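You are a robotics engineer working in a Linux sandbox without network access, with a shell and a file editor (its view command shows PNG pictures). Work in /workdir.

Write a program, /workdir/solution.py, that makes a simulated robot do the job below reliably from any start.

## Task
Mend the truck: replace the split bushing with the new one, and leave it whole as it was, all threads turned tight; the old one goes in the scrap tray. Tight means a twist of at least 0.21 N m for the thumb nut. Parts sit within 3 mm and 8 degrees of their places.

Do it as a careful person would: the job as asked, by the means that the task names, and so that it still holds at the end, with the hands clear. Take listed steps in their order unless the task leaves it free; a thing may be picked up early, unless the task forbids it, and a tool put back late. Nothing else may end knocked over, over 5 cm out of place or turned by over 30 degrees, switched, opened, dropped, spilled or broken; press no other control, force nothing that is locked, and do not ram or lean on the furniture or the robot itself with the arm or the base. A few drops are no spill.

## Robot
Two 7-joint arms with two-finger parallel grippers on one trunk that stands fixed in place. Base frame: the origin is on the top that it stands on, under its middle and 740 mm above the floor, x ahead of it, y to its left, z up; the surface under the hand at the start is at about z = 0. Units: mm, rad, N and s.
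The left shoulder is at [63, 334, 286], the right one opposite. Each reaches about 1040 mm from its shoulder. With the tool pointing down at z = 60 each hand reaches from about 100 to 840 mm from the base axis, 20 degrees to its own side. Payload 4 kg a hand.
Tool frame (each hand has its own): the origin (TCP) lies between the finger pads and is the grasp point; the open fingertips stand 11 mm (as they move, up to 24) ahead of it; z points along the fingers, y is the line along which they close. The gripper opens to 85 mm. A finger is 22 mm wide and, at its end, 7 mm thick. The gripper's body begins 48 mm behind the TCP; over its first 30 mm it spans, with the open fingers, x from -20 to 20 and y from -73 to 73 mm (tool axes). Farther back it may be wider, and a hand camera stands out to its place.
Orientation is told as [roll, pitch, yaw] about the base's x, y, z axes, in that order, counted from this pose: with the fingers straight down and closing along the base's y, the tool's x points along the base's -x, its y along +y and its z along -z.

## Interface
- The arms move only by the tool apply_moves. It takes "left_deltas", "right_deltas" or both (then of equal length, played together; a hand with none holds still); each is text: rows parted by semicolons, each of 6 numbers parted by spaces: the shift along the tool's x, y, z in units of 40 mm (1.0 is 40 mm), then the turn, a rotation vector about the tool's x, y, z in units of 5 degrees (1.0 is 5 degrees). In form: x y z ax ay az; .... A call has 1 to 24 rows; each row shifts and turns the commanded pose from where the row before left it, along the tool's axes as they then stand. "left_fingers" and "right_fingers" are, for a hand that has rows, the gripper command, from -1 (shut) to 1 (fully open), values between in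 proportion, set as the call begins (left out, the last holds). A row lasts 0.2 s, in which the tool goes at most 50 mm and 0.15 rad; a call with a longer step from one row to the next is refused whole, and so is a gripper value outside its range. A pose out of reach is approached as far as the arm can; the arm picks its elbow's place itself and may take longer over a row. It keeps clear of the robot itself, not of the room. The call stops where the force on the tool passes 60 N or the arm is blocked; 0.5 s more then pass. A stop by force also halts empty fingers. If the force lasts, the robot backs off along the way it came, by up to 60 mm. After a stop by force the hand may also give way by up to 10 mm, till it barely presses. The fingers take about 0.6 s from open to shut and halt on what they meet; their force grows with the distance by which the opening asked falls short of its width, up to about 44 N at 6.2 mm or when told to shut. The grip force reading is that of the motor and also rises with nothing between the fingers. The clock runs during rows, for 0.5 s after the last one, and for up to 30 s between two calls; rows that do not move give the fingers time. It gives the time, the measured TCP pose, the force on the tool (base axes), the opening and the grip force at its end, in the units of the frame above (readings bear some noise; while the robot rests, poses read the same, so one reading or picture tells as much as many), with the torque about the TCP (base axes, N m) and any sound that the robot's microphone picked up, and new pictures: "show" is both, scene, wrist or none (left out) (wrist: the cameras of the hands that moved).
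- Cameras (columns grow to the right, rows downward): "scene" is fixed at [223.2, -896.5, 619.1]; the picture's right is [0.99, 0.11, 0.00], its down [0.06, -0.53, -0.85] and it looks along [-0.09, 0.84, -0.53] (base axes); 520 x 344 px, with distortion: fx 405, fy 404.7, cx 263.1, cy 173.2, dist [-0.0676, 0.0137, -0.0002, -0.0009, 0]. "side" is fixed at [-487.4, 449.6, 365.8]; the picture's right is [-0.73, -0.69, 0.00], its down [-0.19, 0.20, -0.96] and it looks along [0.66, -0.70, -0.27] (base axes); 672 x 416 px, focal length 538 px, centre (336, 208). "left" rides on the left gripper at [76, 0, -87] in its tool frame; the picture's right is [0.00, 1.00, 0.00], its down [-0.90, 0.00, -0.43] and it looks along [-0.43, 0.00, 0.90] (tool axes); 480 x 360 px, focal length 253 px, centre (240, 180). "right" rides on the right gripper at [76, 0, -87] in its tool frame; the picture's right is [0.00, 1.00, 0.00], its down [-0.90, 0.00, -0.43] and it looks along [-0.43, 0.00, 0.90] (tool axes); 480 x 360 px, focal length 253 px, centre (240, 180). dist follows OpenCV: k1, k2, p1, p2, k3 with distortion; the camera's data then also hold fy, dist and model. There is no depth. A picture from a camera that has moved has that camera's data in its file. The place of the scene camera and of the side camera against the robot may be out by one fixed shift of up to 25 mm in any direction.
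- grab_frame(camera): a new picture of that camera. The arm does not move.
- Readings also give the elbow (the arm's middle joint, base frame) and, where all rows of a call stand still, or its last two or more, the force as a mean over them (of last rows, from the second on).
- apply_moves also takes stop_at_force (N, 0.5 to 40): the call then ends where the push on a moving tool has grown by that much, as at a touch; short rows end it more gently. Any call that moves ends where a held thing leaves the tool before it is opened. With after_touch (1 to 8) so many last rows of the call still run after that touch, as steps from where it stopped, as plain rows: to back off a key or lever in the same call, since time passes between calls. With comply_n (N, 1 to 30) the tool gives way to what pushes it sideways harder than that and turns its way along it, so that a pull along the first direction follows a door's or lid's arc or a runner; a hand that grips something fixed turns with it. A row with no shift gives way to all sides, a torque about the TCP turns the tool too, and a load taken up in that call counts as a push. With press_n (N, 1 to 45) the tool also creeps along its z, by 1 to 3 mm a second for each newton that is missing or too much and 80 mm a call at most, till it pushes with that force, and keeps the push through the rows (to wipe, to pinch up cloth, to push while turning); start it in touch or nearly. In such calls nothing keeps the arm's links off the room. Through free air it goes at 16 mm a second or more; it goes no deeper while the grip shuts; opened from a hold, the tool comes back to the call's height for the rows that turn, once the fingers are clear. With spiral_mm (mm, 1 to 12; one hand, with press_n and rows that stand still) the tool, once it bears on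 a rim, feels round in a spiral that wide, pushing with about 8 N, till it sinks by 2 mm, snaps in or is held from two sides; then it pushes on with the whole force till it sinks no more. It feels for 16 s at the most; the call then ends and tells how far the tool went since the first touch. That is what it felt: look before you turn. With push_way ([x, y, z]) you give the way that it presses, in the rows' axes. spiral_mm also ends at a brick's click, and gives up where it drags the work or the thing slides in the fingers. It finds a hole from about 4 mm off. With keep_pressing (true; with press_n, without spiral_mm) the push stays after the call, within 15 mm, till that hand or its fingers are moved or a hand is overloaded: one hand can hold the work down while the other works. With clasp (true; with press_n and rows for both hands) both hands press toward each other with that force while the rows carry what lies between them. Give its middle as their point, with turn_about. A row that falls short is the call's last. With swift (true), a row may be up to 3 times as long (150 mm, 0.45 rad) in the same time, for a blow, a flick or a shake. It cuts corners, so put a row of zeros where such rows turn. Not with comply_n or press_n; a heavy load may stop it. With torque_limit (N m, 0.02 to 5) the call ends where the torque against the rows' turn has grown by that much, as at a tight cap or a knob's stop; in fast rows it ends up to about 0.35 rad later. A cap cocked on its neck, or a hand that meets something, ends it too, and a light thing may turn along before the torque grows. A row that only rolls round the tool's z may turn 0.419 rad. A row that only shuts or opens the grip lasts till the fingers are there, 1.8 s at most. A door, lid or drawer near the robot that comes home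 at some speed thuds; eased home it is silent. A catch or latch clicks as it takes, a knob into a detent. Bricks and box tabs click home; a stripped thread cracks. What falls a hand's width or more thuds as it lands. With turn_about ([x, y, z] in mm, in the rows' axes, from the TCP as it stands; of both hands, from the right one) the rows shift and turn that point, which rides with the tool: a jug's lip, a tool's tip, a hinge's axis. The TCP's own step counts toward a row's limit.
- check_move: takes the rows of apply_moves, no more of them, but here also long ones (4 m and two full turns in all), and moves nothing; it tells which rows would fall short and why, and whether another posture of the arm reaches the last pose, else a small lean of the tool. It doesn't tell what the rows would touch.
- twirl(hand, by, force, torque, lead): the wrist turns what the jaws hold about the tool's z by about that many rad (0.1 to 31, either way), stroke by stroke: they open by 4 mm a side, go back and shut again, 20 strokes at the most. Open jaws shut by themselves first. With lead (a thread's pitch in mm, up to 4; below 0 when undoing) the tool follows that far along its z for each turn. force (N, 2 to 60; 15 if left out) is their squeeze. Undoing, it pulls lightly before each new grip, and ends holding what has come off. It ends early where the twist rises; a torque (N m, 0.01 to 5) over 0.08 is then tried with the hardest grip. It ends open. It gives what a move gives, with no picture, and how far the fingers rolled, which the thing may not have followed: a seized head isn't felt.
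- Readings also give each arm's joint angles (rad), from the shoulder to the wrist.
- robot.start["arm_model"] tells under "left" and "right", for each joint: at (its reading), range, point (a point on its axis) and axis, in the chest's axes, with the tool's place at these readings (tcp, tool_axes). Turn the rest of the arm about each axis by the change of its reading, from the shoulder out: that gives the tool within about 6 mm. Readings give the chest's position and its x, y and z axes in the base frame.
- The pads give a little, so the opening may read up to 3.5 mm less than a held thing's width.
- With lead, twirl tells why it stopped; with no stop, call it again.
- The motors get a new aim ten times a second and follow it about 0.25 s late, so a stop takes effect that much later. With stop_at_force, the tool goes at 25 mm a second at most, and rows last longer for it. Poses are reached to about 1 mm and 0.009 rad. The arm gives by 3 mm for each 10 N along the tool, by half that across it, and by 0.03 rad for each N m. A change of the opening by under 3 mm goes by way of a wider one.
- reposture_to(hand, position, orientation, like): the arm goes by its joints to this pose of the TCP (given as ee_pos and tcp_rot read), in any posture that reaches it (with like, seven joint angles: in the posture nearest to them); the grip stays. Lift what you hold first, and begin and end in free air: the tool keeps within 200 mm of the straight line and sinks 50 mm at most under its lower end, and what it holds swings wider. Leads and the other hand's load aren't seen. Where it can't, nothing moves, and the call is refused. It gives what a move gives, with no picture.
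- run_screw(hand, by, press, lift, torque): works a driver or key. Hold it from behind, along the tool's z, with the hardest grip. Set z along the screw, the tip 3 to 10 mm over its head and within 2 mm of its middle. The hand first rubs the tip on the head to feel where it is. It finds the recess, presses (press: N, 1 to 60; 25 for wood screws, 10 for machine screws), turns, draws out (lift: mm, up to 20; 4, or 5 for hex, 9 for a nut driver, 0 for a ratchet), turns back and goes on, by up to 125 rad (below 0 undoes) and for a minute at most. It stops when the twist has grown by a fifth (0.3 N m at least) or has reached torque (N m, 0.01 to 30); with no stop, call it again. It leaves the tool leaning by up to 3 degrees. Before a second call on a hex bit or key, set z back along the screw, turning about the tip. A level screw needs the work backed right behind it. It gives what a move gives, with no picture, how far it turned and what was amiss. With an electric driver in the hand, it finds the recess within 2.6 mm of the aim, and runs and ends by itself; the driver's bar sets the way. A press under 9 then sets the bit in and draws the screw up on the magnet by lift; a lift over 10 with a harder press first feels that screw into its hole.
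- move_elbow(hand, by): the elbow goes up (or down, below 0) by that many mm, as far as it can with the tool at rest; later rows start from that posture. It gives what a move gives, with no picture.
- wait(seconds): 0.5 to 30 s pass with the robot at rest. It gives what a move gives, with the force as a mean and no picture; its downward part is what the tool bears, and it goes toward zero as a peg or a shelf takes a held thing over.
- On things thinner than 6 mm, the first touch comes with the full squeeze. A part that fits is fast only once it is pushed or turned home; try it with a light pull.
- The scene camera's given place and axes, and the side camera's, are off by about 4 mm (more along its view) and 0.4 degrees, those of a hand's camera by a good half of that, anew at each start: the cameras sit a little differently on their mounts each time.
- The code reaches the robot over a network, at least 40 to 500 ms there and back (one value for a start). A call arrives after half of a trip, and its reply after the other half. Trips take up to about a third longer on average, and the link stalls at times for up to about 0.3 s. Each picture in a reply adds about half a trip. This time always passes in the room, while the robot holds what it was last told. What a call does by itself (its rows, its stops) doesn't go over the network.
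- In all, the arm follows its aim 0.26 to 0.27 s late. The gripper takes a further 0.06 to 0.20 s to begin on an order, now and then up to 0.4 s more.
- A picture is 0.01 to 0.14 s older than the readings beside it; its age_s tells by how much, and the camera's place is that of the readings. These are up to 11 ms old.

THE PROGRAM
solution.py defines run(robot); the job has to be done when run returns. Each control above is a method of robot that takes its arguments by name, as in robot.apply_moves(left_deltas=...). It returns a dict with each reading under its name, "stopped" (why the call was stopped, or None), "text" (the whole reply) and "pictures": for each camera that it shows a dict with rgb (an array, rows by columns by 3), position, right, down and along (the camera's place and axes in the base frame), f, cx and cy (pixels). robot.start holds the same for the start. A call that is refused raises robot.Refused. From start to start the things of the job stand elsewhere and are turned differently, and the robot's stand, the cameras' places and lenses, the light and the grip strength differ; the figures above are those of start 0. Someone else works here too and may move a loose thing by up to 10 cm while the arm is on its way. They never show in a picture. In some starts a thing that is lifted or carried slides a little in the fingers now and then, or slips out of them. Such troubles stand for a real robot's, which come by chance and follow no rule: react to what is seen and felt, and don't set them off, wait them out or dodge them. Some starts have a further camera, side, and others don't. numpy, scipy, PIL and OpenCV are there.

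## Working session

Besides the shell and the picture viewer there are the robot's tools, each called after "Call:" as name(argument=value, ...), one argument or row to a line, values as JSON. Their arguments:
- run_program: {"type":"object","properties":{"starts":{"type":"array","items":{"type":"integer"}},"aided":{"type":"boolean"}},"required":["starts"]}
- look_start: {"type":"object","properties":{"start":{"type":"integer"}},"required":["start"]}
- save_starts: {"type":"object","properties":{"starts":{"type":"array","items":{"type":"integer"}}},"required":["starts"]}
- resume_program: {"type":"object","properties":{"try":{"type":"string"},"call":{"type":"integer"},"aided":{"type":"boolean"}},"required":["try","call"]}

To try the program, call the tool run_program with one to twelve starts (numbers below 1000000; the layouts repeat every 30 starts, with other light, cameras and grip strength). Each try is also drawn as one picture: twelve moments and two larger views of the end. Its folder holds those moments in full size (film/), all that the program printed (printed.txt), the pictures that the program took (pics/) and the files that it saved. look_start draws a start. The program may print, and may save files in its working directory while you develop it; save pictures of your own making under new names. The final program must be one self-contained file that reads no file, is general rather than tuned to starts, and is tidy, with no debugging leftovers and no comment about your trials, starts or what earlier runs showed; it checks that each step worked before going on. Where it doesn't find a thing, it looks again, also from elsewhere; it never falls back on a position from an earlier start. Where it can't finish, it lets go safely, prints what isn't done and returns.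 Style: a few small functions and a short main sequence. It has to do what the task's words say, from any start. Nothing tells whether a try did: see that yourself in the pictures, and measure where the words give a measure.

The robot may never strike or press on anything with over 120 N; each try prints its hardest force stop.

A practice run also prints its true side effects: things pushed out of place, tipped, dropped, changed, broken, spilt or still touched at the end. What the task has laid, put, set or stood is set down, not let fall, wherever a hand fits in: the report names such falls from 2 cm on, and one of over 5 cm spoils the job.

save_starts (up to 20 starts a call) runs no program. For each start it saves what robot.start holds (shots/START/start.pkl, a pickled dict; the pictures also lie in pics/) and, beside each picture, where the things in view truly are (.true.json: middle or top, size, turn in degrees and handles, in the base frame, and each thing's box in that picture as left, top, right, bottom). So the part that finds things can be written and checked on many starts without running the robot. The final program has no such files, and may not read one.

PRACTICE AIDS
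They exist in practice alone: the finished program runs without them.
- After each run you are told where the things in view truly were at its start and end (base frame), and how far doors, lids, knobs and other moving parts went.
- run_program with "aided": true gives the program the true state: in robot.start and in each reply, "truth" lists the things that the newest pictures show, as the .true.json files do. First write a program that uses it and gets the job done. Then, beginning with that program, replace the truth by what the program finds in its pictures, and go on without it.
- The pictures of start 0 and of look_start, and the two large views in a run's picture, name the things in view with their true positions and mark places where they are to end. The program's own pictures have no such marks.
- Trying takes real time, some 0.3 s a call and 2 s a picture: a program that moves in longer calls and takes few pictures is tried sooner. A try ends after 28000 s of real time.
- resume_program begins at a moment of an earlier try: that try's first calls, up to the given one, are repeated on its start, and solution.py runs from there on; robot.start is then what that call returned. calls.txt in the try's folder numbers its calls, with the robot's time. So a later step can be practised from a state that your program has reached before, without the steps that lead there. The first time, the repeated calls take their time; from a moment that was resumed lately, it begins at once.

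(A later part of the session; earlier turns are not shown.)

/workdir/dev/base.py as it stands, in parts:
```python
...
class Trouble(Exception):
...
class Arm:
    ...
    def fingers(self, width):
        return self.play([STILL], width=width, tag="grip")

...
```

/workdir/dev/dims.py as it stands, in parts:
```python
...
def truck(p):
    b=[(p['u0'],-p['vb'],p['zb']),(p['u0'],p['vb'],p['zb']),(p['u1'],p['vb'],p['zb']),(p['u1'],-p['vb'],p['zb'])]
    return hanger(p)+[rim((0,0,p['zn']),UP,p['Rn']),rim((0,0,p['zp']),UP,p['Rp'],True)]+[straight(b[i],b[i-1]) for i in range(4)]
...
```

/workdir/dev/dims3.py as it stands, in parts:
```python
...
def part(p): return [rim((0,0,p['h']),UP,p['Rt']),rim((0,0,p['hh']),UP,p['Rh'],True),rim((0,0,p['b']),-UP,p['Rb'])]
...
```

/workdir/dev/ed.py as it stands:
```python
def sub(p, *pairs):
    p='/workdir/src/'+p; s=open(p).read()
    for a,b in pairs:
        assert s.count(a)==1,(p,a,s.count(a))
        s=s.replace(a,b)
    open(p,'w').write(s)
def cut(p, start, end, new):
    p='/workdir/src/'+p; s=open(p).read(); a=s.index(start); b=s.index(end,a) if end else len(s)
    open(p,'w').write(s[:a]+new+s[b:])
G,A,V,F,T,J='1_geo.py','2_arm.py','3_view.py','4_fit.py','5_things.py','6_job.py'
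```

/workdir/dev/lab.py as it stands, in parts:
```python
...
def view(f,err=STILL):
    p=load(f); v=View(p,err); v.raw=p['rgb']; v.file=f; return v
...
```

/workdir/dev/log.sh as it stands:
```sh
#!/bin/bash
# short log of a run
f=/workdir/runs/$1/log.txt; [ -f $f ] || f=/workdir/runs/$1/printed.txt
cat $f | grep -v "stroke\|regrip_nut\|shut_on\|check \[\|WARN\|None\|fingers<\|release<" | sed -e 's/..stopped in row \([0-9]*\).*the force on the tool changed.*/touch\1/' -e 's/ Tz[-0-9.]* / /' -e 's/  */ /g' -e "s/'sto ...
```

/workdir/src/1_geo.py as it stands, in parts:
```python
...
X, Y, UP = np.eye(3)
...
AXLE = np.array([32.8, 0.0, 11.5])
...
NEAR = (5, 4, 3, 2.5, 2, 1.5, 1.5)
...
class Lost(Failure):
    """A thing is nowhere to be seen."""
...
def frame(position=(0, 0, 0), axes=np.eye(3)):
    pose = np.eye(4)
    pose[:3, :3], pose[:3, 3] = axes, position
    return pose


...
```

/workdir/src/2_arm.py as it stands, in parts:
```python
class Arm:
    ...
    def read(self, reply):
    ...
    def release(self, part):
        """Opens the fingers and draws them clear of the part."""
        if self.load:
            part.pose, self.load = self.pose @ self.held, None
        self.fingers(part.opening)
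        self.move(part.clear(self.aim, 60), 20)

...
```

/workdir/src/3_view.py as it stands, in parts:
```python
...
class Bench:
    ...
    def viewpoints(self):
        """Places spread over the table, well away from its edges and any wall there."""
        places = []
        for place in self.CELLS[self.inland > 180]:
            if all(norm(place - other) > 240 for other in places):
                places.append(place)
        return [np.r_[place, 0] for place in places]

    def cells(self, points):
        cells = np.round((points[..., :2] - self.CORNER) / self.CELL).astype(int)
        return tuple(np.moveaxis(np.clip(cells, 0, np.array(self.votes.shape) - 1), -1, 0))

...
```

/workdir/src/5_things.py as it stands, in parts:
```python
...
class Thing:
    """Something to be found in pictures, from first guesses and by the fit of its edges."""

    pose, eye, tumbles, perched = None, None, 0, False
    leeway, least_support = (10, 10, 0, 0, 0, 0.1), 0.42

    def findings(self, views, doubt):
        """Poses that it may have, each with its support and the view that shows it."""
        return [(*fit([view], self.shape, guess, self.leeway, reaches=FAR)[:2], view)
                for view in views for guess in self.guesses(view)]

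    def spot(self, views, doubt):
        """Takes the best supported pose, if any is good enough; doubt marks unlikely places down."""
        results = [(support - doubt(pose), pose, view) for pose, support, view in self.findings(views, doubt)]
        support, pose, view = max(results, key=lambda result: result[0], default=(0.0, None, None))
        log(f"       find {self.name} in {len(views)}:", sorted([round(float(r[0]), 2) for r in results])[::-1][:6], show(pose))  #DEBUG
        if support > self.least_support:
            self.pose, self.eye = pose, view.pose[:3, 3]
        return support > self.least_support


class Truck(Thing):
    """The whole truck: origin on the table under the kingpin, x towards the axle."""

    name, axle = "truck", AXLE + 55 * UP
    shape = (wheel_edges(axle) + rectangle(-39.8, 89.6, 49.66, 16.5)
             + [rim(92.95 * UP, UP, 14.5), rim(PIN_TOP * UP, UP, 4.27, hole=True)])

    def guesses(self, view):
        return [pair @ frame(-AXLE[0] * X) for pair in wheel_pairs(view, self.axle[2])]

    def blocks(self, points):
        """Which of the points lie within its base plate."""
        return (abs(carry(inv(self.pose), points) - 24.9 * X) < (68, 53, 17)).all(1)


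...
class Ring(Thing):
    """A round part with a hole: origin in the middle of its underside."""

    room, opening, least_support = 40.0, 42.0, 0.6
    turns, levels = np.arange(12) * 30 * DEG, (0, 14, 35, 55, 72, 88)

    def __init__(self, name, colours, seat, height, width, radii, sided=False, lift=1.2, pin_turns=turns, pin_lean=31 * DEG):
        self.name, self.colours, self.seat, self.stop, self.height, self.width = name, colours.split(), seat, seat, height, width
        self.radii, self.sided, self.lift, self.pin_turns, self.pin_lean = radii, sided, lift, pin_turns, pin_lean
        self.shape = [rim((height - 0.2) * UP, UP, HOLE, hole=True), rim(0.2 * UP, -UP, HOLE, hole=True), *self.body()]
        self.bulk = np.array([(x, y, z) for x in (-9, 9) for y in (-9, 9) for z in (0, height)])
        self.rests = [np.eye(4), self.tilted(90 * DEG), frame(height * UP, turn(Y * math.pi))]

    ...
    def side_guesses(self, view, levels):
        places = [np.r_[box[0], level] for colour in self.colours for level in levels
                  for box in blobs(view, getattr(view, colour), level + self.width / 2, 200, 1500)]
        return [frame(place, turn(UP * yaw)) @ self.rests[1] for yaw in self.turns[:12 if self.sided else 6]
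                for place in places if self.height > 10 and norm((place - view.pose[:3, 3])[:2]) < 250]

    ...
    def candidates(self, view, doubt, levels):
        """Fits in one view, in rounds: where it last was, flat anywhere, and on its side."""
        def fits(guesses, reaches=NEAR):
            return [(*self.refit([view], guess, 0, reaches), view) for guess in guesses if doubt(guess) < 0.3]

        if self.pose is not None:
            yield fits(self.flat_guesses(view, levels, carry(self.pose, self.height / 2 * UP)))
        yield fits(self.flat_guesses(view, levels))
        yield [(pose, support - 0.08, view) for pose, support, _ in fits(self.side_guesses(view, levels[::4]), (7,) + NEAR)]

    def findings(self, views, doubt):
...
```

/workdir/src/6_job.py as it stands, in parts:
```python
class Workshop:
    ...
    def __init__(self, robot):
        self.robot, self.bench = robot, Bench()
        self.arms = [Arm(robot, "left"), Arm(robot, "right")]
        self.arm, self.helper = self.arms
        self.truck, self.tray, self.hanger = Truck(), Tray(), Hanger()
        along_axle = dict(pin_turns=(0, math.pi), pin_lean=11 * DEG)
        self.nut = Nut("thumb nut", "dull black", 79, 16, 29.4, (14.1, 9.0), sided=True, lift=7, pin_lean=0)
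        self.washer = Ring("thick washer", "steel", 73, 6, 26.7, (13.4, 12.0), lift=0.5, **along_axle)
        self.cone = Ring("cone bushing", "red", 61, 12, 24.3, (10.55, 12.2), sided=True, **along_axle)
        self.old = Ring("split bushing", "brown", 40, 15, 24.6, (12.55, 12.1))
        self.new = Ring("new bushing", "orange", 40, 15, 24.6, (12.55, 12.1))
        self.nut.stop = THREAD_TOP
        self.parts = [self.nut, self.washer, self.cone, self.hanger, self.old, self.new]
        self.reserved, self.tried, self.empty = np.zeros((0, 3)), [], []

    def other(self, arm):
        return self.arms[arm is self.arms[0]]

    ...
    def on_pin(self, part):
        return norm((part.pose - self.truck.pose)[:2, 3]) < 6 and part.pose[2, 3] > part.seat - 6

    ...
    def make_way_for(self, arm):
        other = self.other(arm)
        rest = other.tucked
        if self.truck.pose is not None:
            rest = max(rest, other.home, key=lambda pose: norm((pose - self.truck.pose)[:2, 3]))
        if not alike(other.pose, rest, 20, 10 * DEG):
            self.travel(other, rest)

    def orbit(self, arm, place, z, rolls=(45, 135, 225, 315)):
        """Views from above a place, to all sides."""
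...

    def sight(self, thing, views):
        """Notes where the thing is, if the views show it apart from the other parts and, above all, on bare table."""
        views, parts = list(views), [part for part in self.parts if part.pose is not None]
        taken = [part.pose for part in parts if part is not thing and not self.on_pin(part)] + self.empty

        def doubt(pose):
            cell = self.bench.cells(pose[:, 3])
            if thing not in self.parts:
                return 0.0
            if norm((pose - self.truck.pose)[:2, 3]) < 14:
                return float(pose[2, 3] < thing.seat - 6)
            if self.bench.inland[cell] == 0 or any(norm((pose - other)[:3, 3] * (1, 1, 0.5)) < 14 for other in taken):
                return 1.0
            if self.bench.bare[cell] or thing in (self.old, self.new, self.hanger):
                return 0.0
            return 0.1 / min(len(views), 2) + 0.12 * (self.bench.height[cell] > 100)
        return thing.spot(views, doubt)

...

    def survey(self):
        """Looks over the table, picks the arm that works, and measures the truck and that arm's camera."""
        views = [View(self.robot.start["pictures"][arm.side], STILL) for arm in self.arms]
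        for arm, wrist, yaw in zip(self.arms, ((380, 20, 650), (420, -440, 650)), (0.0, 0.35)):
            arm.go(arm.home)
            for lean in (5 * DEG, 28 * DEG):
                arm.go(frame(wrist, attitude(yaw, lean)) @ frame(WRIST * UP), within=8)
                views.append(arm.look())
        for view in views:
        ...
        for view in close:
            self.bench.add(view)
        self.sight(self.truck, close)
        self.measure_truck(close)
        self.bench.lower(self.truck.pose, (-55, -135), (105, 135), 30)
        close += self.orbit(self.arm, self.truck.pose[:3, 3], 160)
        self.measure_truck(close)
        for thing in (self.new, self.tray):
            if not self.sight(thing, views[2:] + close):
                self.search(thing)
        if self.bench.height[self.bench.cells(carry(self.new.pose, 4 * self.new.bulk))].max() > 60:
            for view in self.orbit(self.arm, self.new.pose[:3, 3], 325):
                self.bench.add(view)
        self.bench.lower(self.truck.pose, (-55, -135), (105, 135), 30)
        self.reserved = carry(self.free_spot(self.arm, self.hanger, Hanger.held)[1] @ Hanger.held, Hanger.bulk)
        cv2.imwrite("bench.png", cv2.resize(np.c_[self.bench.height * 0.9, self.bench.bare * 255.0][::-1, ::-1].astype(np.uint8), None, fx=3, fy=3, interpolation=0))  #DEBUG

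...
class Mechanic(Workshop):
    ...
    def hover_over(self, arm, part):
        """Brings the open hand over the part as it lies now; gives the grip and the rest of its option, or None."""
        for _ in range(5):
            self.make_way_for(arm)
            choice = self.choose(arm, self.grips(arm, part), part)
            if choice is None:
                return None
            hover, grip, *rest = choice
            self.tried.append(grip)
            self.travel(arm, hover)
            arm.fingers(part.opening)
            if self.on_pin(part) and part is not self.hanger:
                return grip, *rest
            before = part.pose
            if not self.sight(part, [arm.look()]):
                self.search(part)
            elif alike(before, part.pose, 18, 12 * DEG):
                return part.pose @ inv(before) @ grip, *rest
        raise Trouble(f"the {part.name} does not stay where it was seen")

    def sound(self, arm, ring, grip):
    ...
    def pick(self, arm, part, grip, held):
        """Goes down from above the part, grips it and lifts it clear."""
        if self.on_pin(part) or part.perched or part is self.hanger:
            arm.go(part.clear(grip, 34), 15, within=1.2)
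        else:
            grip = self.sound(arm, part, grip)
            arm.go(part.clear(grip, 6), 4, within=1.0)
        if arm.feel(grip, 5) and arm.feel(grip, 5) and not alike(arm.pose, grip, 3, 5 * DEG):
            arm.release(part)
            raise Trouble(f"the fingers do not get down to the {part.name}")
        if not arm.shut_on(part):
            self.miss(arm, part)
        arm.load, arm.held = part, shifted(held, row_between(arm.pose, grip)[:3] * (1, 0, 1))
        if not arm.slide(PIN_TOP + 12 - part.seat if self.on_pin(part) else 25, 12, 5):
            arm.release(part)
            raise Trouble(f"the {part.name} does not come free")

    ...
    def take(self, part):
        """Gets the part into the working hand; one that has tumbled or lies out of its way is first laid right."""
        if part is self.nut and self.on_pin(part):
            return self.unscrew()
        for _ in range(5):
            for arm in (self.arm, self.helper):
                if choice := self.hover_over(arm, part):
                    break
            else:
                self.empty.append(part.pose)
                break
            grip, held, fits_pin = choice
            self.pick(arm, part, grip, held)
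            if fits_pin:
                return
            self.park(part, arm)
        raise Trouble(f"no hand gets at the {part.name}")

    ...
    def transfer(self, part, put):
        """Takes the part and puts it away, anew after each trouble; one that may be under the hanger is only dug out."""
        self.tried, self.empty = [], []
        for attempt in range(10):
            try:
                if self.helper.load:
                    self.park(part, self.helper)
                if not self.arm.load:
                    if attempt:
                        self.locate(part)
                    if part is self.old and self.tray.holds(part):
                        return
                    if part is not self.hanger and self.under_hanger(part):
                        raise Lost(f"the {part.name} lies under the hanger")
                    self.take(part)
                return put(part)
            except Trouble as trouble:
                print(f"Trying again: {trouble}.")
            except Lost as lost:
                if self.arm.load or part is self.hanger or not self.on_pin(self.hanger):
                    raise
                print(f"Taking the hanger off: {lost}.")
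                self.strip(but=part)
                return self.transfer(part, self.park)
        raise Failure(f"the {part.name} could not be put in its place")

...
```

```bash
cd /workdir && cat runs/023_start7[47]/printed.txt | cut -c1-120; cat runs/02[0-7]_*/printed.txt | grep "come free" | sort | uniq -c; python3 - <<'E'
exec(open('dev/ed.py').read())
sub(T,('''    pose, eye, tumbles, perched = None, None, 0, False
''','''    pose, eye, support, tumbles, perched = None, None, 0.0, 0, False
'''),
("self.pose, self.eye = pose, view.pose[:3, 3]","self.pose, self.eye, self.support = pose, view.pose[:3, 3], support"),
('''        """Fits in one view, in rounds: where it last was, flat anywhere, and on its side."""''',
 '''        """Fits in one view, in rounds: where it last was, flat anywhere, and on its side if it may have fallen."""'''),
('''        yield [(pose, support - 0.08, view) for pose, support, _ in fits(self.side_guesses(view, levels[::4]), (7,) + NEAR)]
''','''        if self.handled:
            yield [(pose, support - 0.08, view) for pose, support, _ in fits(self.side_guesses(view, levels[::4]), (7,) + NEAR)]
'''),
("    room, opening, least_support = 40.0, 42.0, 0.6\n","    room, opening, least_support, handled = 40.0, 42.0, 0.6, False\n"),
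('''    name, axle = "truck", AXLE + 55 * UP
''','''    name, axle, pivot_cup = "truck", AXLE + 55 * UP, frame((52.5, 0, 20))
'''))
sub(A,('''            part.pose, self.load = self.pose @ self.held, None
        self.fingers(part.opening)''','''            part.pose, self.load = self.pose @ self.held, None
        part.handled = True
        self.fingers(part.opening)'''))
cut(J,'    def sight(self, thing, views):','    def survey(self):','''    def doubt(self, thing, pose):
        """How unlikely the thing is to be there: on another part, off the bare table, or where it was sought in vain."""
        def near(other):
            return norm((pose - other)[:3, 3] * (1, 1, 0.5)) < 14

        if thing not in self.parts:
            return 0.0
        if norm((pose - self.truck.pose)[:2, 3]) < 14:
            return float(pose[2, 3] < thing.seat - 6)
        cell = self.bench.cells(pose[:, 3])
        taken = [part.pose for part in self.parts if part is not thing and part.pose is not None and not self.on_pin(part)]
        if self.bench.inland[cell] == 0 or any(map(near, taken + [self.truck.pose @ self.truck.pivot_cup])):
            return 1.0
        astray = not self.bench.bare[cell] and thing in (self.nut, self.washer, self.cone)
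        return 0.28 * sum(map(near, self.in_vain)) + astray * (0.07 + 0.12 * (self.bench.height[cell] > 100))

    def sight(self, thing, views):
        """Notes where the thing is, and tells whether the views show it."""
        return thing.spot(list(views), lambda pose: self.doubt(thing, pose))

    def confirm(self, thing, arm):
        """Looks from near at a ring that was seen only faintly, and tells whether it is there."""
        if not isinstance(thing, Ring) or thing.support > 0.85 or norm(thing.eye - thing.pose[:3, 3]) < 300:
            return True
        close = list(self.orbit(arm, thing.pose[:3, 3], 170))
        if len(close) < 2 or self.sight(thing, close):
            return True
        self.in_vain.append(thing.pose)
        return False

    def search(self, thing):
        """Looks for the thing where it last was, round the truck and all over the table."""
        known = [other.pose[:3, 3] for other in (thing, self.truck) if other.pose is not None]
        rounds = [(self.arm, place, z) for place in known for z in (170, 330)]
        for place in sorted(self.bench.viewpoints(), key=lambda place: norm(place - known[0]) if known else 0):
            rounds.append((min(self.arms, key=lambda arm: norm(place - arm.shoulder)), place, 330))
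        for arm, place, z in rounds:
            self.make_way_for(arm)
            if self.sight(thing, self.orbit(arm, place, z)) and self.confirm(thing, arm):
                return
        raise Lost(f"the {thing.name} is nowhere to be seen")

''')
sub(J,('''            if not self.sight(thing, views[2:] + close):
''','''            if not (self.sight(thing, views[2:] + close) and self.confirm(thing, self.arm)):
'''),
("self.reserved, self.tried, self.empty = ","self.reserved, self.tried, self.in_vain = "),
("self.empty.append(part.pose)","self.in_vain.append(part.pose)"),
("self.tried, self.empty = [], []","self.tried, self.in_vain = [], []"),
('''            arm.release(part)
            raise Trouble(f"the {part.name} does not come free")''','''            arm.release(part)
            self.in_vain.append(part.pose)
            raise Trouble(f"the {part.name} does not come free")'''),
('''                return part.pose @ inv(before) @ grip, *rest
''','''                return part.pose @ inv(before) @ grip, *rest
        self.in_vain.append(part.pose)
'''))
E
grep -n "empty" src/*.py; grep -h "find " runs/02[67]*/log.txt | grep " in 1:" | grep -v hanger | sed -e 's/.*find \(.*\) in 1: \[\([0-9.]*\).*/\1 \2/' | awk '$NF<0.75' | sort | uniq -c | head -30
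```

```text
Trying again: the fingers have missed the new bushing.
Trying again: something beside the new bushing is in the fingers' way.
      4 Trying again: the new bushing does not come free.
      1 new bushing 0.31
      1 new bushing 0.38
      1 new bushing 0.4
      1 new bushing 0.43
      1 new bushing 0.53
      1 new bushing 0.56
      1 new bushing 0.57
      1 new bushing 0.59
      1 new bushing 0.62
      2 new bushing 0.64
      1 new bushing 0.65
      2 new bushing 0.68
      1 new bushing 0.69
      2 new bushing 0.7
      1 scrap tray 0.38
      1 scrap tray 0.4
      1 scrap tray 0.43
      1 scrap tray 0.44
      2 scrap tray 0.47
      2 scrap tray 0.48
      1 scrap tray 0.49
      1 scrap tray 0.5
      1 scrap tray 0.52
      2 scrap tray 0.53
      2 scrap tray 0.54
      1 scrap tray 0.55
      3 scrap tray 0.56
      1 scrap tray 0.57
      1 scrap tray 0.61
      4 scrap tray 0.62
```

```bash
cd /workdir && cat > dev/build.sh <<'E'
#!/bin/bash
# build.sh [final]
cd /workdir
if [ "$1" = final ]; then cat src/[1-9]*.py | grep -v '#DEBUG' | python3 -c "
import re,sys
s=sys.stdin.read()
s=re.sub(r'\n\n\n+(    def )',r'\n\n\1',s)
sys.stdout.write(s)" > solution.py; else cat src/*.py > solution.py; fi
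python3 -c "import ast;ast.parse(open('solution.py').read())" && wc -l solution.py
E
bash dev/build.sh final; awk 'length>120' solution.py | wc -l; awk 'length>130' solution.py | wc -l; bash dev/build.sh
```

```text
1362 solution.py
32
5
1418 solution.py
```

Call:
run_program(
  starts=[98,105,107,108,109,112,113,114,128,136,139,142],
  aided=true,
)

```text
start 98: the program ran to its end; ended at 727 s after 428 calls; force stops 0; side effects: none; picture: runs/028_start98/film.png
truly, at the start (base frame, mm): new bushing middle [671.0, -582.0, 18.0], turned -107.0 degrees; wheel hanger middle [363.0, -414.0, 67.0], turned -45.0 degrees; cone bushing middle [346.0, -431.0, 67.0], turned -45.0 degrees; thick washer middle [346.0, -431.0, 76.0], turned -45.0 degrees; thumb nut middle [346.0, -431.0, 87.0], turned -45.0 degrees; split bushing middle [346.0, -431.0, 48.0], turned -45.0 degrees; truck scrap top [99.0, -212.0, 4.0], turned -45.0 degrees; leaflet middle [529.0, -226.0, 133.0], turned -63.0 degrees; sun stick middle [332.0, 35.0, 9.0], turned -134.0 degrees
truly, at the end (base frame, mm): new bushing middle [347.0, -431.0, 47.0], turned -122.0 degrees; wheel hanger middle [364.0, -414.0, 67.0], turned -46.0 degrees; cone bushing middle [346.0, -431.0, 67.0], turned -61.0 degrees; thick washer middle [346.0, -432.0, 76.0], turned -74.0 degrees; thumb nut middle [346.0, -431.0, 87.0], turned -129.0 degrees; split bushing middle [98.0, -213.0, 12.0], turned 54.0 degrees; truck scrap top [99.0, -212.0, 4.0], turned -45.0 degrees; leaflet middle [529.0, -226.0, 133.0], turned -63.0 degrees; sun stick middle [332.0, 35.0, 9.0], turned -134.0 degrees; scrap tray middle [99.0, -212.0, 14.0], turned -45.0 degrees; peg board middle [675.0, -584.0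, 11.0], turned -15.0 degrees

start 105: the program ran to its end; ended at 795 s after 431 calls; force stops 0; side effects: none; picture: runs/028_start105/film.png
truly, at the start (base frame, mm): new bushing middle [445.0, -431.0, 8.0], turned 104.0 degrees; wheel hanger middle [293.0, -344.0, 67.0], turned -45.0 degrees; cone bushing middle [276.0, -361.0, 67.0], turned -45.0 degrees; thick washer middle [276.0, -361.0, 76.0], turned -45.0 degrees; thumb nut middle [276.0, -361.0, 87.0], turned -45.0 degrees; split bushing middle [276.0, -361.0, 48.0], turned -45.0 degrees; truck scrap top [28.0, -141.0, 4.0], turned -45.0 degrees; leaflet middle [445.0, -123.0, 133.0], turned -48.0 degrees; peg board middle [537.0, -594.0, 11.0], turned -45.0 degrees
truly, at the end (base frame, mm): new bushing middle [275.0, -360.0, 47.0], turned -62.0 degrees; wheel hanger middle [293.0, -343.0, 67.0], turned -46.0 degrees; cone bushing middle [275.0, -361.0, 67.0], turned 136.0 degrees; thick washer middle [275.0, -361.0, 76.0], turned -45.0 degrees; thumb nut middle [276.0, -361.0, 87.0], turned 46.0 degrees; split bushing middle [27.0, -139.0, 12.0], turned 74.0 degrees; truck scrap top [28.0, -142.0, 4.0], turned -45.0 degrees; leaflet middle [445.0, -123.0, 133.0], turned -48.0 degrees; sun stick middle [262.0, 106.0, 9.0], turned -134.0 degrees; scrap tray middle [28.0, -142.0, 14.0], turned -45.0 degrees; peg board middle [537.0, -594.0, 11.0], turned -45.0 degrees

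start 107: the program ran to its end; ended at 882 s after 469 calls; force stops 0; side effects: none; picture: runs/028_start107/film.png
truly, at the start (base frame, mm): new bushing middle [437.0, -526.0, 8.0], turned -138.0 degrees; wheel hanger middle [293.0, -344.0, 67.0], turned -45.0 degrees; cone bushing middle [276.0, -361.0, 67.0], turned -45.0 degrees; thick washer middle [276.0, -361.0, 76.0], turned -45.0 degrees; thumb nut middle [276.0, -361.0, 87.0], turned -45.0 degrees; split bushing middle [276.0, -361.0, 48.0], turned -45.0 degrees; truck scrap top [28.0, -141.0, 4.0], turned -45.0 degrees; leaflet middle [512.0, -123.0, 133.0], turned -29.0 degrees; sun stick middle [262.0, 106.0, 9.0], turned -134.0 degrees; peg board middle [537.0, -594.0, 11.0], turned -45.0 degrees
truly, at the end (base frame, mm): new bushing middle [276.0, -361.0, 47.0], turned 135.0 degrees; wheel hanger middle [293.0, -343.0, 67.0], turned -46.0 degrees; cone bushing middle [276.0, -361.0, 67.0], turned -14.0 degrees; thick washer middle [275.0, -361.0, 76.0], turned -27.0 degrees; thumb nut middle [276.0, -361.0, 87.0], turned 94.0 degrees; split bushing middle [32.0, -139.0, 12.0], turned 130.0 degrees; truck scrap top [28.0, -141.0, 4.0], turned -45.0 degrees; sun stick middle [262.0, 106.0, 9.0], turned -134.0 degrees; leaflet middle [512.0, -123.0, 133.0], turned -29.0 degrees; scrap tray middle [28.0, -141.0, 14.0], turned -45.0 degrees; peg board middle [537.0, -594.0, 11.0], turned -45.0 degrees
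Trying again: the fingers have missed the new bushing.

start 108: the program ran to its end; ended at 834 s after 468 calls; force stops 0; side effects: none; picture: runs/028_start108/film.png
truly, at the start (base frame, mm): new bushing middle [434.0, -452.0, 8.0], turned -147.0 degrees; wheel hanger middle [293.0, -344.0, 67.0], turned -45.0 degrees; cone bushing middle [276.0, -361.0, 67.0], turned -45.0 degrees; thick washer middle [276.0, -361.0, 76.0], turned -45.0 degrees; thumb nut middle [276.0, -361.0, 87.0], turned -45.0 degrees; split bushing middle [276.0, -361.0, 48.0], turned -45.0 degrees; truck scrap top [28.0, -141.0, 4.0], turned -45.0 degrees; peg board middle [537.0, -594.0, 11.0], turned -45.0 degrees; leaflet middle [464.0, -140.0, 133.0], turned -36.0 degrees; sun stick middle [262.0, 106.0, 9.0], turned -134.0 degrees
truly, at the end (base frame, mm): new bushing middle [276.0, -361.0, 47.0], turned -44.0 degrees; wheel hanger middle [293.0, -343.0, 67.0], turned -46.0 degrees; cone bushing middle [275.0, -361.0, 67.0], turned -63.0 degrees; thick washer middle [275.0, -361.0, 76.0], turned -137.0 degrees; thumb nut middle [276.0, -361.0, 87.0], turned -155.0 degrees; split bushing middle [30.0, -140.0, 12.0], turned -89.0 degrees; truck scrap top [28.0, -142.0, 4.0], turned -45.0 degrees; leaflet middle [464.0, -140.0, 133.0], turned -36.0 degrees; sun stick middle [262.0, 106.0, 9.0], turned -134.0 degrees; scrap tray middle [28.0, -142.0, 14.0], turned -45.0 degrees; peg board middle [537.0, -594.0, 11.0], turned -45.0 degrees
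Trying again: the cone bushing has slid in the fingers.

start 109: the program ran to its end; ended at 876 s after 431 calls; force stops 0; side effects: none; picture: runs/028_start109/film.png
truly, at the start (base frame, mm): new bushing middle [407.0, -621.0, 18.0], turned -113.0 degrees; wheel hanger middle [293.0, -344.0, 67.0], turned -45.0 degrees; cone bushing middle [276.0, -361.0, 67.0], turned -45.0 degrees; thick washer middle [276.0, -361.0, 76.0], turned -45.0 degrees; thumb nut middle [276.0, -361.0, 87.0], turned -45.0 degrees; split bushing middle [276.0, -361.0, 48.0], turned -45.0 degrees; truck scrap top [28.0, -141.0, 4.0], turned -45.0 degrees; leaflet middle [578.0, -190.0, 133.0], turned -60.0 degrees; peg board middle [407.0, -631.0, 11.0], turned -51.0 degrees; sun stick middle [262.0, 106.0, 9.0], turned -134.0 degrees
truly, at the end (base frame, mm): new bushing middle [276.0, -361.0, 47.0], turned 21.0 degrees; wheel hanger middle [293.0, -344.0, 67.0], turned -45.0 degrees; cone bushing middle [275.0, -361.0, 67.0], turned -45.0 degrees; thick washer middle [276.0, -361.0, 76.0], turned -15.0 degrees; thumb nut middle [276.0, -361.0, 87.0], turned -81.0 degrees; split bushing middle [30.0, -140.0, 12.0], turned 90.0 degrees; truck scrap top [28.0, -142.0, 4.0], turned -45.0 degrees; sun stick middle [262.0, 106.0, 9.0], turned -134.0 degrees; leaflet middle [578.0, -190.0, 133.0], turned -60.0 degrees; peg board middle [407.0, -631.0, 11.0], turned -51.0 degrees; scrap tray middle [28.0, -142.0, 14.0], turned -45.0 degrees

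start 112: the program ran to its end; ended at 867 s after 481 calls; force stops 0; side effects: none; picture: runs/028_start112/film.png
truly, at the start (base frame, mm): new bushing middle [211.0, -436.0, 18.0], turned 8.0 degrees; wheel hanger middle [164.0, -150.0, 67.0], turned -90.0 degrees; thumb nut middle [140.0, -150.0, 87.0], turned -90.0 degrees; truck scrap top [120.0, 180.0, 4.0], turned -90.0 degrees; leaflet middle [489.0, -159.0, 133.0], turned -93.0 degrees; peg board middle [196.0, -502.0, 11.0], turned -99.0 degrees; sun stick middle [460.0, 190.0, 9.0], turned -179.0 degrees
truly, at the end (base frame, mm): new bushing middle [140.0, -150.0, 47.0], turned 21.0 degrees; wheel hanger middle [165.0, -150.0, 67.0], turned -90.0 degrees; cone bushing middle [140.0, -150.0, 67.0], turned -1.0 degrees; thick washer middle [139.0, -150.0, 76.0], turned -91.0 degrees; thumb nut middle [140.0, -150.0, 87.0], turned 86.0 degrees; split bushing middle [118.0, 182.0, 12.0], turned 41.0 degrees; truck scrap top [120.0, 180.0, 4.0], turned -90.0 degrees; leaflet middle [489.0, -159.0, 133.0], turned -93.0 degrees; peg board middle [196.0, -502.0, 11.0], turned -99.0 degrees; scrap tray middle [120.0, 180.0, 14.0], turned -90.0 degrees
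Trying again: the left hand does not get to [ 210. -425.  156.].
Trying again: the left hand does not get to [ 173. -162.  170.].
Trying again: the fingers have missed the thumb nut.

start 113: the program ran to its end; ended at 749 s after 387 calls; force stops 0; side effects: none; picture: runs/028_start113/film.png
truly, at the start (base frame, mm): new bushing middle [379.0, -547.0, 8.0], turned -90.0 degrees; wheel hanger middle [363.0, -414.0, 67.0], turned -45.0 degrees; cone bushing middle [346.0, -431.0, 67.0], turned -45.0 degrees; thick washer middle [346.0, -431.0, 76.0], turned -45.0 degrees; thumb nut middle [346.0, -431.0, 87.0], turned -45.0 degrees; split bushing middle [346.0, -431.0, 48.0], turned -45.0 degrees; truck scrap top [99.0, -212.0, 4.0], turned -45.0 degrees; leaflet middle [600.0, -295.0, 133.0], turned -33.0 degrees; sun stick middle [332.0, 35.0, 9.0], turned -134.0 degrees; peg board middle [608.0, -665.0, 11.0], turned -45.0 degrees
truly, at the end (base frame, mm): new bushing middle [347.0, -432.0, 47.0], turned -75.0 degrees; wheel hanger middle [364.0, -414.0, 67.0], turned -46.0 degrees; cone bushing middle [346.0, -431.0, 67.0], turned -29.0 degrees; thick washer middle [346.0, -432.0, 76.0], turned -43.0 degrees; thumb nut middle [346.0, -431.0, 87.0], turned 175.0 degrees; split bushing middle [102.0, -208.0, 12.0], turned 54.0 degrees; truck scrap top [99.0, -212.0, 4.0], turned -45.0 degrees; leaflet middle [600.0, -295.0, 133.0], turned -33.0 degrees; sun stick middle [332.0, 35.0, 9.0], turned -134.0 degrees; scrap tray middle [99.0, -212.0, 14.0], turned -45.0 degrees; peg board middle [608.0, -665.0, 11.0], turned -45.0 degrees

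start 114: the program ran to its end; ended at 869 s after 439 calls; force stops 0; side effects: none; picture: runs/028_start114/film.png
truly, at the start (base frame, mm): new bushing middle [356.0, -525.0, 8.0], turned -68.0 degrees; wheel hanger middle [293.0, -344.0, 67.0], turned -45.0 degrees; cone bushing middle [276.0, -361.0, 67.0], turned -45.0 degrees; thick washer middle [276.0, -361.0, 76.0], turned -45.0 degrees; thumb nut middle [276.0, -361.0, 87.0], turned -45.0 degrees; split bushing middle [276.0, -361.0, 48.0], turned -45.0 degrees; truck scrap top [28.0, -141.0, 4.0], turned -45.0 degrees; peg board middle [537.0, -594.0, 11.0], turned -45.0 degrees; leaflet middle [555.0, -175.0, 133.0], turned -36.0 degrees; sun stick middle [262.0, 106.0, 9.0], turned -134.0 degrees
truly, at the end (base frame, mm): new bushing middle [276.0, -360.0, 47.0], turned 97.0 degrees; wheel hanger middle [293.0, -343.0, 67.0], turned -45.0 degrees; cone bushing middle [275.0, -361.0, 67.0], turned -15.0 degrees; thick washer middle [276.0, -361.0, 76.0], turned -16.0 degrees; thumb nut middle [276.0, -361.0, 87.0], turned -123.0 degrees; split bushing middle [27.0, -138.0, 12.0], turned 90.0 degrees; truck scrap top [28.0, -142.0, 4.0], turned -45.0 degrees; leaflet middle [555.0, -175.0, 133.0], turned -36.0 degrees; sun stick middle [262.0, 106.0, 9.0], turned -134.0 degrees; scrap tray middle [28.0, -142.0, 14.0], turned -45.0 degrees; peg board middle [537.0, -594.0, 11.0], turned -45.0 degrees

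start 128: the program ran to its end; ended at 800 s after 489 calls; force stops 0; side effects: none; picture: runs/028_start128/film.png
truly, at the start (base frame, mm): new bushing middle [671.0, -582.0, 18.0], turned -107.0 degrees; wheel hanger middle [363.0, -414.0, 67.0], turned -45.0 degrees; cone bushing middle [346.0, -431.0, 67.0], turned -45.0 degrees; thick washer middle [346.0, -431.0, 76.0], turned -45.0 degrees; thumb nut middle [346.0, -431.0, 87.0], turned -45.0 degrees; split bushing middle [346.0, -431.0, 48.0], turned -45.0 degrees; truck scrap top [99.0, -212.0, 4.0], turned -45.0 degrees; leaflet middle [529.0, -226.0, 133.0], turned -63.0 degrees; sun stick middle [332.0, 35.0, 9.0], turned -134.0 degrees; peg board middle [675.0, -584.0, 11.0], turned -15.0 degrees
truly, at the end (base frame, mm): new bushing middle [347.0, -431.0, 47.0], turned -122.0 degrees; wheel hanger middle [364.0, -414.0, 67.0], turned -46.0 degrees; cone bushing middle [346.0, -431.0, 67.0], turned 151.0 degrees; thick washer middle [346.0, -432.0, 76.0], turned -46.0 degrees; thumb nut middle [346.0, -431.0, 87.0], turned -172.0 degrees; split bushing middle [98.0, -211.0, 12.0], turned 153.0 degrees; truck scrap top [99.0, -212.0, 4.0], turned -45.0 degrees; leaflet middle [529.0, -226.0, 133.0], turned -63.0 degrees; sun stick middle [332.0, 35.0, 9.0], turned -134.0 degrees; scrap tray middle [99.0, -212.0, 14.0], turned -45.0 degrees; peg board middle [676.0, -584.0, 11.0], turned -15.0 degrees
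Trying again: the thumb nut has slipped out of the fingers.
Trying again: no hand gets at the thumb nut.

start 136: the program ran to its end; ended at 806 s after 468 calls; force stops 0; side effects: none; picture: runs/028_start136/film.png
truly, at the start (base frame, mm): new bushing middle [569.0, -433.0, 18.0], turned -15.0 degrees; wheel hanger middle [293.0, -344.0, 67.0], turned -45.0 degrees; cone bushing middle [276.0, -361.0, 67.0], turned -45.0 degrees; thick washer middle [276.0, -361.0, 76.0], turned -45.0 degrees; thumb nut middle [276.0, -361.0, 87.0], turned -45.0 degrees; split bushing middle [276.0, -361.0, 48.0], turned -45.0 degrees; truck scrap top [28.0, -141.0, 4.0], turned -45.0 degrees; peg board middle [611.0, -499.0, 11.0], turned -24.0 degrees; leaflet middle [389.0, -139.0, 133.0], turned -45.0 degrees
truly, at the end (base frame, mm): new bushing middle [275.0, -361.0, 47.0], turned 60.0 degrees; wheel hanger middle [293.0, -343.0, 67.0], turned -46.0 degrees; cone bushing middle [275.0, -360.0, 67.0], turned -16.0 degrees; thick washer middle [275.0, -361.0, 76.0], turned -30.0 degrees; thumb nut middle [276.0, -361.0, 87.0], turned 119.0 degrees; split bushing middle [29.0, -140.0, 12.0], turned 130.0 degrees; truck scrap top [28.0, -141.0, 4.0], turned -45.0 degrees; leaflet middle [389.0, -139.0, 133.0], turned -45.0 degrees; sun stick middle [262.0, 106.0, 9.0], turned -134.0 degrees; scrap tray middle [28.0, -141.0, 14.0], turned -45.0 degrees; peg board middle [611.0, -500.0, 11.0], turned -24.0 degrees
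Trying again: the new bushing has slid in the fingers.

start 139: the program ran to its end; ended at 763 s after 447 calls; force stops 0; side effects: none; picture: runs/028_start139/film.png
truly, at the start (base frame, mm): new bushing middle [407.0, -621.0, 18.0], turned -113.0 degrees; wheel hanger middle [293.0, -344.0, 67.0], turned -45.0 degrees; cone bushing middle [276.0, -361.0, 67.0], turned -45.0 degrees; thick washer middle [276.0, -361.0, 76.0], turned -45.0 degrees; thumb nut middle [276.0, -361.0, 87.0], turned -45.0 degrees; split bushing middle [276.0, -361.0, 48.0], turned -45.0 degrees; truck scrap top [28.0, -141.0, 4.0], turned -45.0 degrees; peg board middle [407.0, -631.0, 11.0], turned -51.0 degrees; leaflet middle [578.0, -190.0, 133.0], turned -60.0 degrees; sun stick middle [262.0, 106.0, 9.0], turned -134.0 degrees
truly, at the end (base frame, mm): new bushing middle [276.0, -360.0, 47.0], turned 171.0 degrees; wheel hanger middle [293.0, -343.0, 67.0], turned -46.0 degrees; cone bushing middle [275.0, -361.0, 67.0], turned 99.0 degrees; thick washer middle [275.0, -361.0, 76.0], turned -31.0 degrees; thumb nut middle [276.0, -361.0, 87.0], turned -54.0 degrees; split bushing middle [25.0, -144.0, 12.0], turned 132.0 degrees; truck scrap top [28.0, -141.0, 4.0], turned -45.0 degrees; sun stick middle [262.0, 106.0, 9.0], turned -134.0 degrees; leaflet middle [578.0, -190.0, 133.0], turned -60.0 degrees; peg board middle [407.0, -631.0, 11.0], turned -51.0 degrees; scrap tray middle [28.0, -141.0, 14.0], turned -45.0 degrees
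Trying again: the cone bushing has slid in the fingers.

start 142: the program ran to its end; ended at 822 s after 501 calls; force stops 0; side effects: none; picture: runs/028_start142/film.png
truly, at the start (base frame, mm): new bushing middle [211.0, -436.0, 18.0], turned 8.0 degrees; wheel hanger middle [164.0, -150.0, 67.0], turned -90.0 degrees; cone bushing middle [140.0, -150.0, 67.0], turned -90.0 degrees; thick washer middle [140.0, -150.0, 76.0], turned -90.0 degrees; thumb nut middle [140.0, -150.0, 87.0], turned -90.0 degrees; truck scrap top [120.0, 180.0, 4.0], turned -90.0 degrees; leaflet middle [489.0, -159.0, 133.0], turned -93.0 degrees; peg board middle [196.0, -502.0, 11.0], turned -99.0 degrees
truly, at the end (base frame, mm): new bushing middle [141.0, -150.0, 48.0], turned 30.0 degrees; wheel hanger middle [250.0, -58.0, 41.0], turned -83.0 degrees; cone bushing middle [260.0, 141.0, 6.0], turned -59.0 degrees; thick washer middle [299.0, -261.0, 3.0], turned -179.0 degrees; thumb nut middle [180.0, 39.0, 8.0], turned 50.0 degrees; split bushing middle [119.0, 185.0, 12.0], turned 40.0 degrees; truck scrap top [120.0, 180.0, 4.0], turned -90.0 degrees; leaflet middle [489.0, -159.0, 133.0], turned -93.0 degrees; scrap tray middle [120.0, 180.0, 14.0], turned -90.0 degrees; sun stick middle [460.0, 190.0, 9.0], turned -179.0 degrees
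Trying again: the new bushing has slipped out of the fingers.
Trying again: the wheel hanger has slipped out of the fingers.
Trying again: the fingers have missed the wheel hanger.
Trying again: the fingers have missed the wheel hanger.
Trying again: the fingers have missed the wheel hanger.
Trying again: the fingers have missed the wheel hanger.
Trying again: the fingers have missed the wheel hanger.
Trying again: the fingers have missed the wheel hanger.
Trying again: the fingers have missed the wheel hanger.
Trying again: the fingers have missed the wheel hanger.
Trying again: the fingers have missed the wheel hanger.
Stopped: the wheel hanger could not be put in its place. Not done: mount the new bushing and the other parts, and tighten the nut; check the finished truck.
```

```bash
cd /workdir && bash dev/log.sh 028_start142 | awk '/== put on wheel/{f=1} f{print; n++} n>52{exit}' | grep -v "travel<orbit" | sed -e 's/new\[[^ ]* [^ ]* [^ ]* //' -e 's/ cone\[.*//' | cut -c1-170; grep "shut_on" runs/028_start142/log.txt | tail -9 | cut -c1-140
```

```text
== put on wheel hanger
 chosen, cost 26, clash 0 0 top 158 legs 3 way -0
 447.1 travel<hover_over l 2 [ 149.5 -149.2 159.1] e[0.4 0.8 0.6] y-0.1 t20.0 F[ 0.7 -0.3 -0.8] w42.3 
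 449.0 travel<hover_over l 6 [328.8 -59.9 158.6] e[0.1 0.2 0.1] y0.4 t12.5 F[-0.3 -0.4 -0.4] w42.3 
 450.3 travel<hover_over l 3 [326.3 -60.1 99. ] e[-2.4 0. -0.7] y0.4 t12.6 F[-0.3 -0.4 -0.4] w42.3 
 look hanger[309, -60, 28]y-90t25
 find wheel hanger in 1: [0.86, 0.85, 0.67, 0.45, 0.31, 0.26] [292.6 -60.4 7.5] [ -0.1 -24.8 0.3]
 453.2 pick<take l 3 [334.2 -61. 72.9] e[-0.7 -0.9 -1.5] y0.4 t12.5 F[ 0.3 -0.2 -0.1] w36.4 
 454.4 pick<take l 2 [335.3 -60.4 74.3] e[ 0.4 -0.3 -0.1] y0.4 t12.6 F[-0.8 -0.1 0.2] w36.4 
 457.1 pick<take l 10 [343.1 -59.8 40.7] e[ 1. 0.3 -0.5] y-0.0 t12.1 F[ 0.3 -0.3 -0.1] w36.4 
 460.3 slide<pick l 7 [343.1 -60.7 65.5] e[ 0.7 -0.3 -0.5] y-0.0 t12.3 F[ 0.3 0.1 -4.4] w23.7 H[36. -0.3 4.9]t25 
 chosen, cost 250, clash 0 0 top 148 legs 3 way 0
 461.8 travel<approach l 3 [344.9 -61.2 147.1] e[ 2.3 -0.7 -0.6] y-0.0 t12.2 F[ 0. -0.4 0.5] w14.5 H[115.2 3.8 83.6]t86 
!! Trying again: the wheel hanger has slipped out of the fingers.
 look hanger[250, -58, 41]y-84t86
 look hanger[250, -58, 41]y-84t86
 look hanger[250, -58, 41]y-84t86
 look hanger[250, -58, 41]y-84t86
 find wheel hanger in 4: [0.77, 0.73, 0.73, 0.71, 0.7, 0.7] [226.1 -60.7 7.8] [ -0.3 -25.1 6.5]
 chosen, cost 42, clash 0 0 top 330 legs 3 way 0
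 488.2 travel<hover_over l 24 [268.8 -59.1 328.5] e[-0.1 0.4 -0.6] y62.8 t9.6 F[-0.4 -0.5 -0.4] w36.3 
 490.5 travel<hover_over l 8 [262. -55.7 329.8] e[-0.1 0.4 -0.4] y6.4 t12.6 F[-0.7 -0.2 0. ] w36.6 
 492.6 travel<hover_over l 7 [259.9 -54.2 102.6] e[-2.2 2. 2.4] y6.5 t12.6 F[-0.1 0.3 0.7] w36.6 
 look hanger[250, -58, 41]y-84t86
 find wheel hanger in 1: [0.67, 0.38, 0.36, 0.3, 0.28, 0.26] [225.3 -60.7 8.5] [ -0.2 -22.6 6.2]
 495.4 pick<take l 3 [269.5 -56. 74.3] e[-0.4 -0.3 0.6] y6.0 t10.1 F[-0.7 -0.3 -0.3] w36.6 
 498.1 pick<take l 10 [275.9 -55.7 39.4] e[ 0.1 -0.5 -0.8] y6.1 t10.1 F[ 0.9 -0.2 -0.7] w36.3 
!! Trying again: the fingers have missed the wheel hanger.
 look hanger[250, -58, 41]y-84t86
 look hanger[250, -58, 41]y-84t86
 look hanger[250, -58, 41]y-84t86
 look hanger[250, -58, 41]y-84t86
 find wheel hanger in 4: [0.74, 0.69, 0.69, 0.68, 0.68, 0.67] [228.5 -60.9 5.6] [ -0.3 -30.5 6.4]
 chosen, cost 352, clash 0 0 top 170 legs 3 way 0
 528.2 travel<hover_over l 24 [249.6 -58.3 167.9] e[-0.3 0.7 0.1] y54.8 t14.6 F[ 0.4 0.2 -0.4] w36.3 
 530.3 travel<hover_over l 7 [255.8 -57.8 169.9] e[ 0.2 -0.5 -0.3] y6.4 t18.0 F[-0.3 0. -0.1] w36.3 
 531.7 travel<hover_over l 3 [255. -58.1 100.6] e[-0.7 -0.5 -0.4] y6.5 t18.0 F[-0.7 0.2 0. ] w36.3 
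 look hanger[250, -58, 41]y-84t86
 find wheel hanger in 1: [0.66, 0.36, 0.36, 0.33, 0.33, 0.3] [228. -60.8 5.7] [ 0.1 -28.9 6.3]
 534.4 pick<take l 3 [265.1 -55.7 75.8] e[-0. 1.1 0.4] y6.4 t16.3 F[ 0.7 -1.7 0.5] w36.1 
 499.2 fingers<shut_on      l  1 [275.9 -55.7  39.5] e[ 0.1 -0.4 -0.5] y6.1 t10.1 F[-0.2 -0.4  0. ] Tz0.03 w14.4 sw14 j[55, 40, -18, 110, 40
 538.4 fingers<shut_on      l  1 [275.  -54.6  42.5] e[ 0.2  0.7 -0.2] y6.4 t16.3 F[-0.2 -0.9 -0.5] Tz-0.04 w13.9 sw15 j[58, 41, -21, 112, 5
 577.9 fingers<shut_on      l  1 [273.9 -55.2  43.3] e[-0.4  0.2  0.4] y6.5 t16.8 F[ 0.2  0.2 -0.6] Tz-0.03 w14.0 sw15 j[58, 41, -20, 111, 5
 617.3 fingers<shut_on      l  1 [274.9 -56.   41.9] e[-0.1 -0.6 -0.1] y6.3 t14.4 F[ 0.6 -0.3  1. ] Tz-0.01 w14.3 sw15 j[56, 41, -21, 111, 4
 657.8 fingers<shut_on      l  1 [273.6 -55.5  44.9] e[ 0.1 -0.1 -0.2] y6.4 t22.2 F[ 0.1  0.5 -0.6] Tz0.01 w13.9 sw12 j[64, 41, -17, 113, 58
 697.5 fingers<shut_on      l  1 [276.3 -54.1  39.5] e[ 0.2  0.9 -0.1] y6.3 t9.2 F[ 0.3  0.4 -0.2] Tz-0.05 w14.0 sw18 j[50, 42, -25, 110, 45
 740.3 fingers<shut_on      l  1 [275.3 -55.8  40.5] e[ 0.1 -0.4 -0.5] y6.4 t12.7 F[0.7 0.3 0.6] Tz0.0 w14.0 sw-2 j[74, 39, 6, 111, 18, 28, 
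 776.6 fingers<shut_on      l  1 [275.  -54.   42.8] e[0.6 1.  0. ] y6.5 t16.6 F[0.  0.  0.2] Tz0.01 w13.9 sw14 j[58, 41, -20, 112, 52, 38, 
 815.9 fingers<shut_on      l  1 [275.1 -55.3  41.9] e[ 0.3  0.1 -0.6] y6.4 t16.4 F[-0.4  0.3  0.6] Tz0.0 w13.9 sw14 j[58, 41, -20, 111, 52,
```

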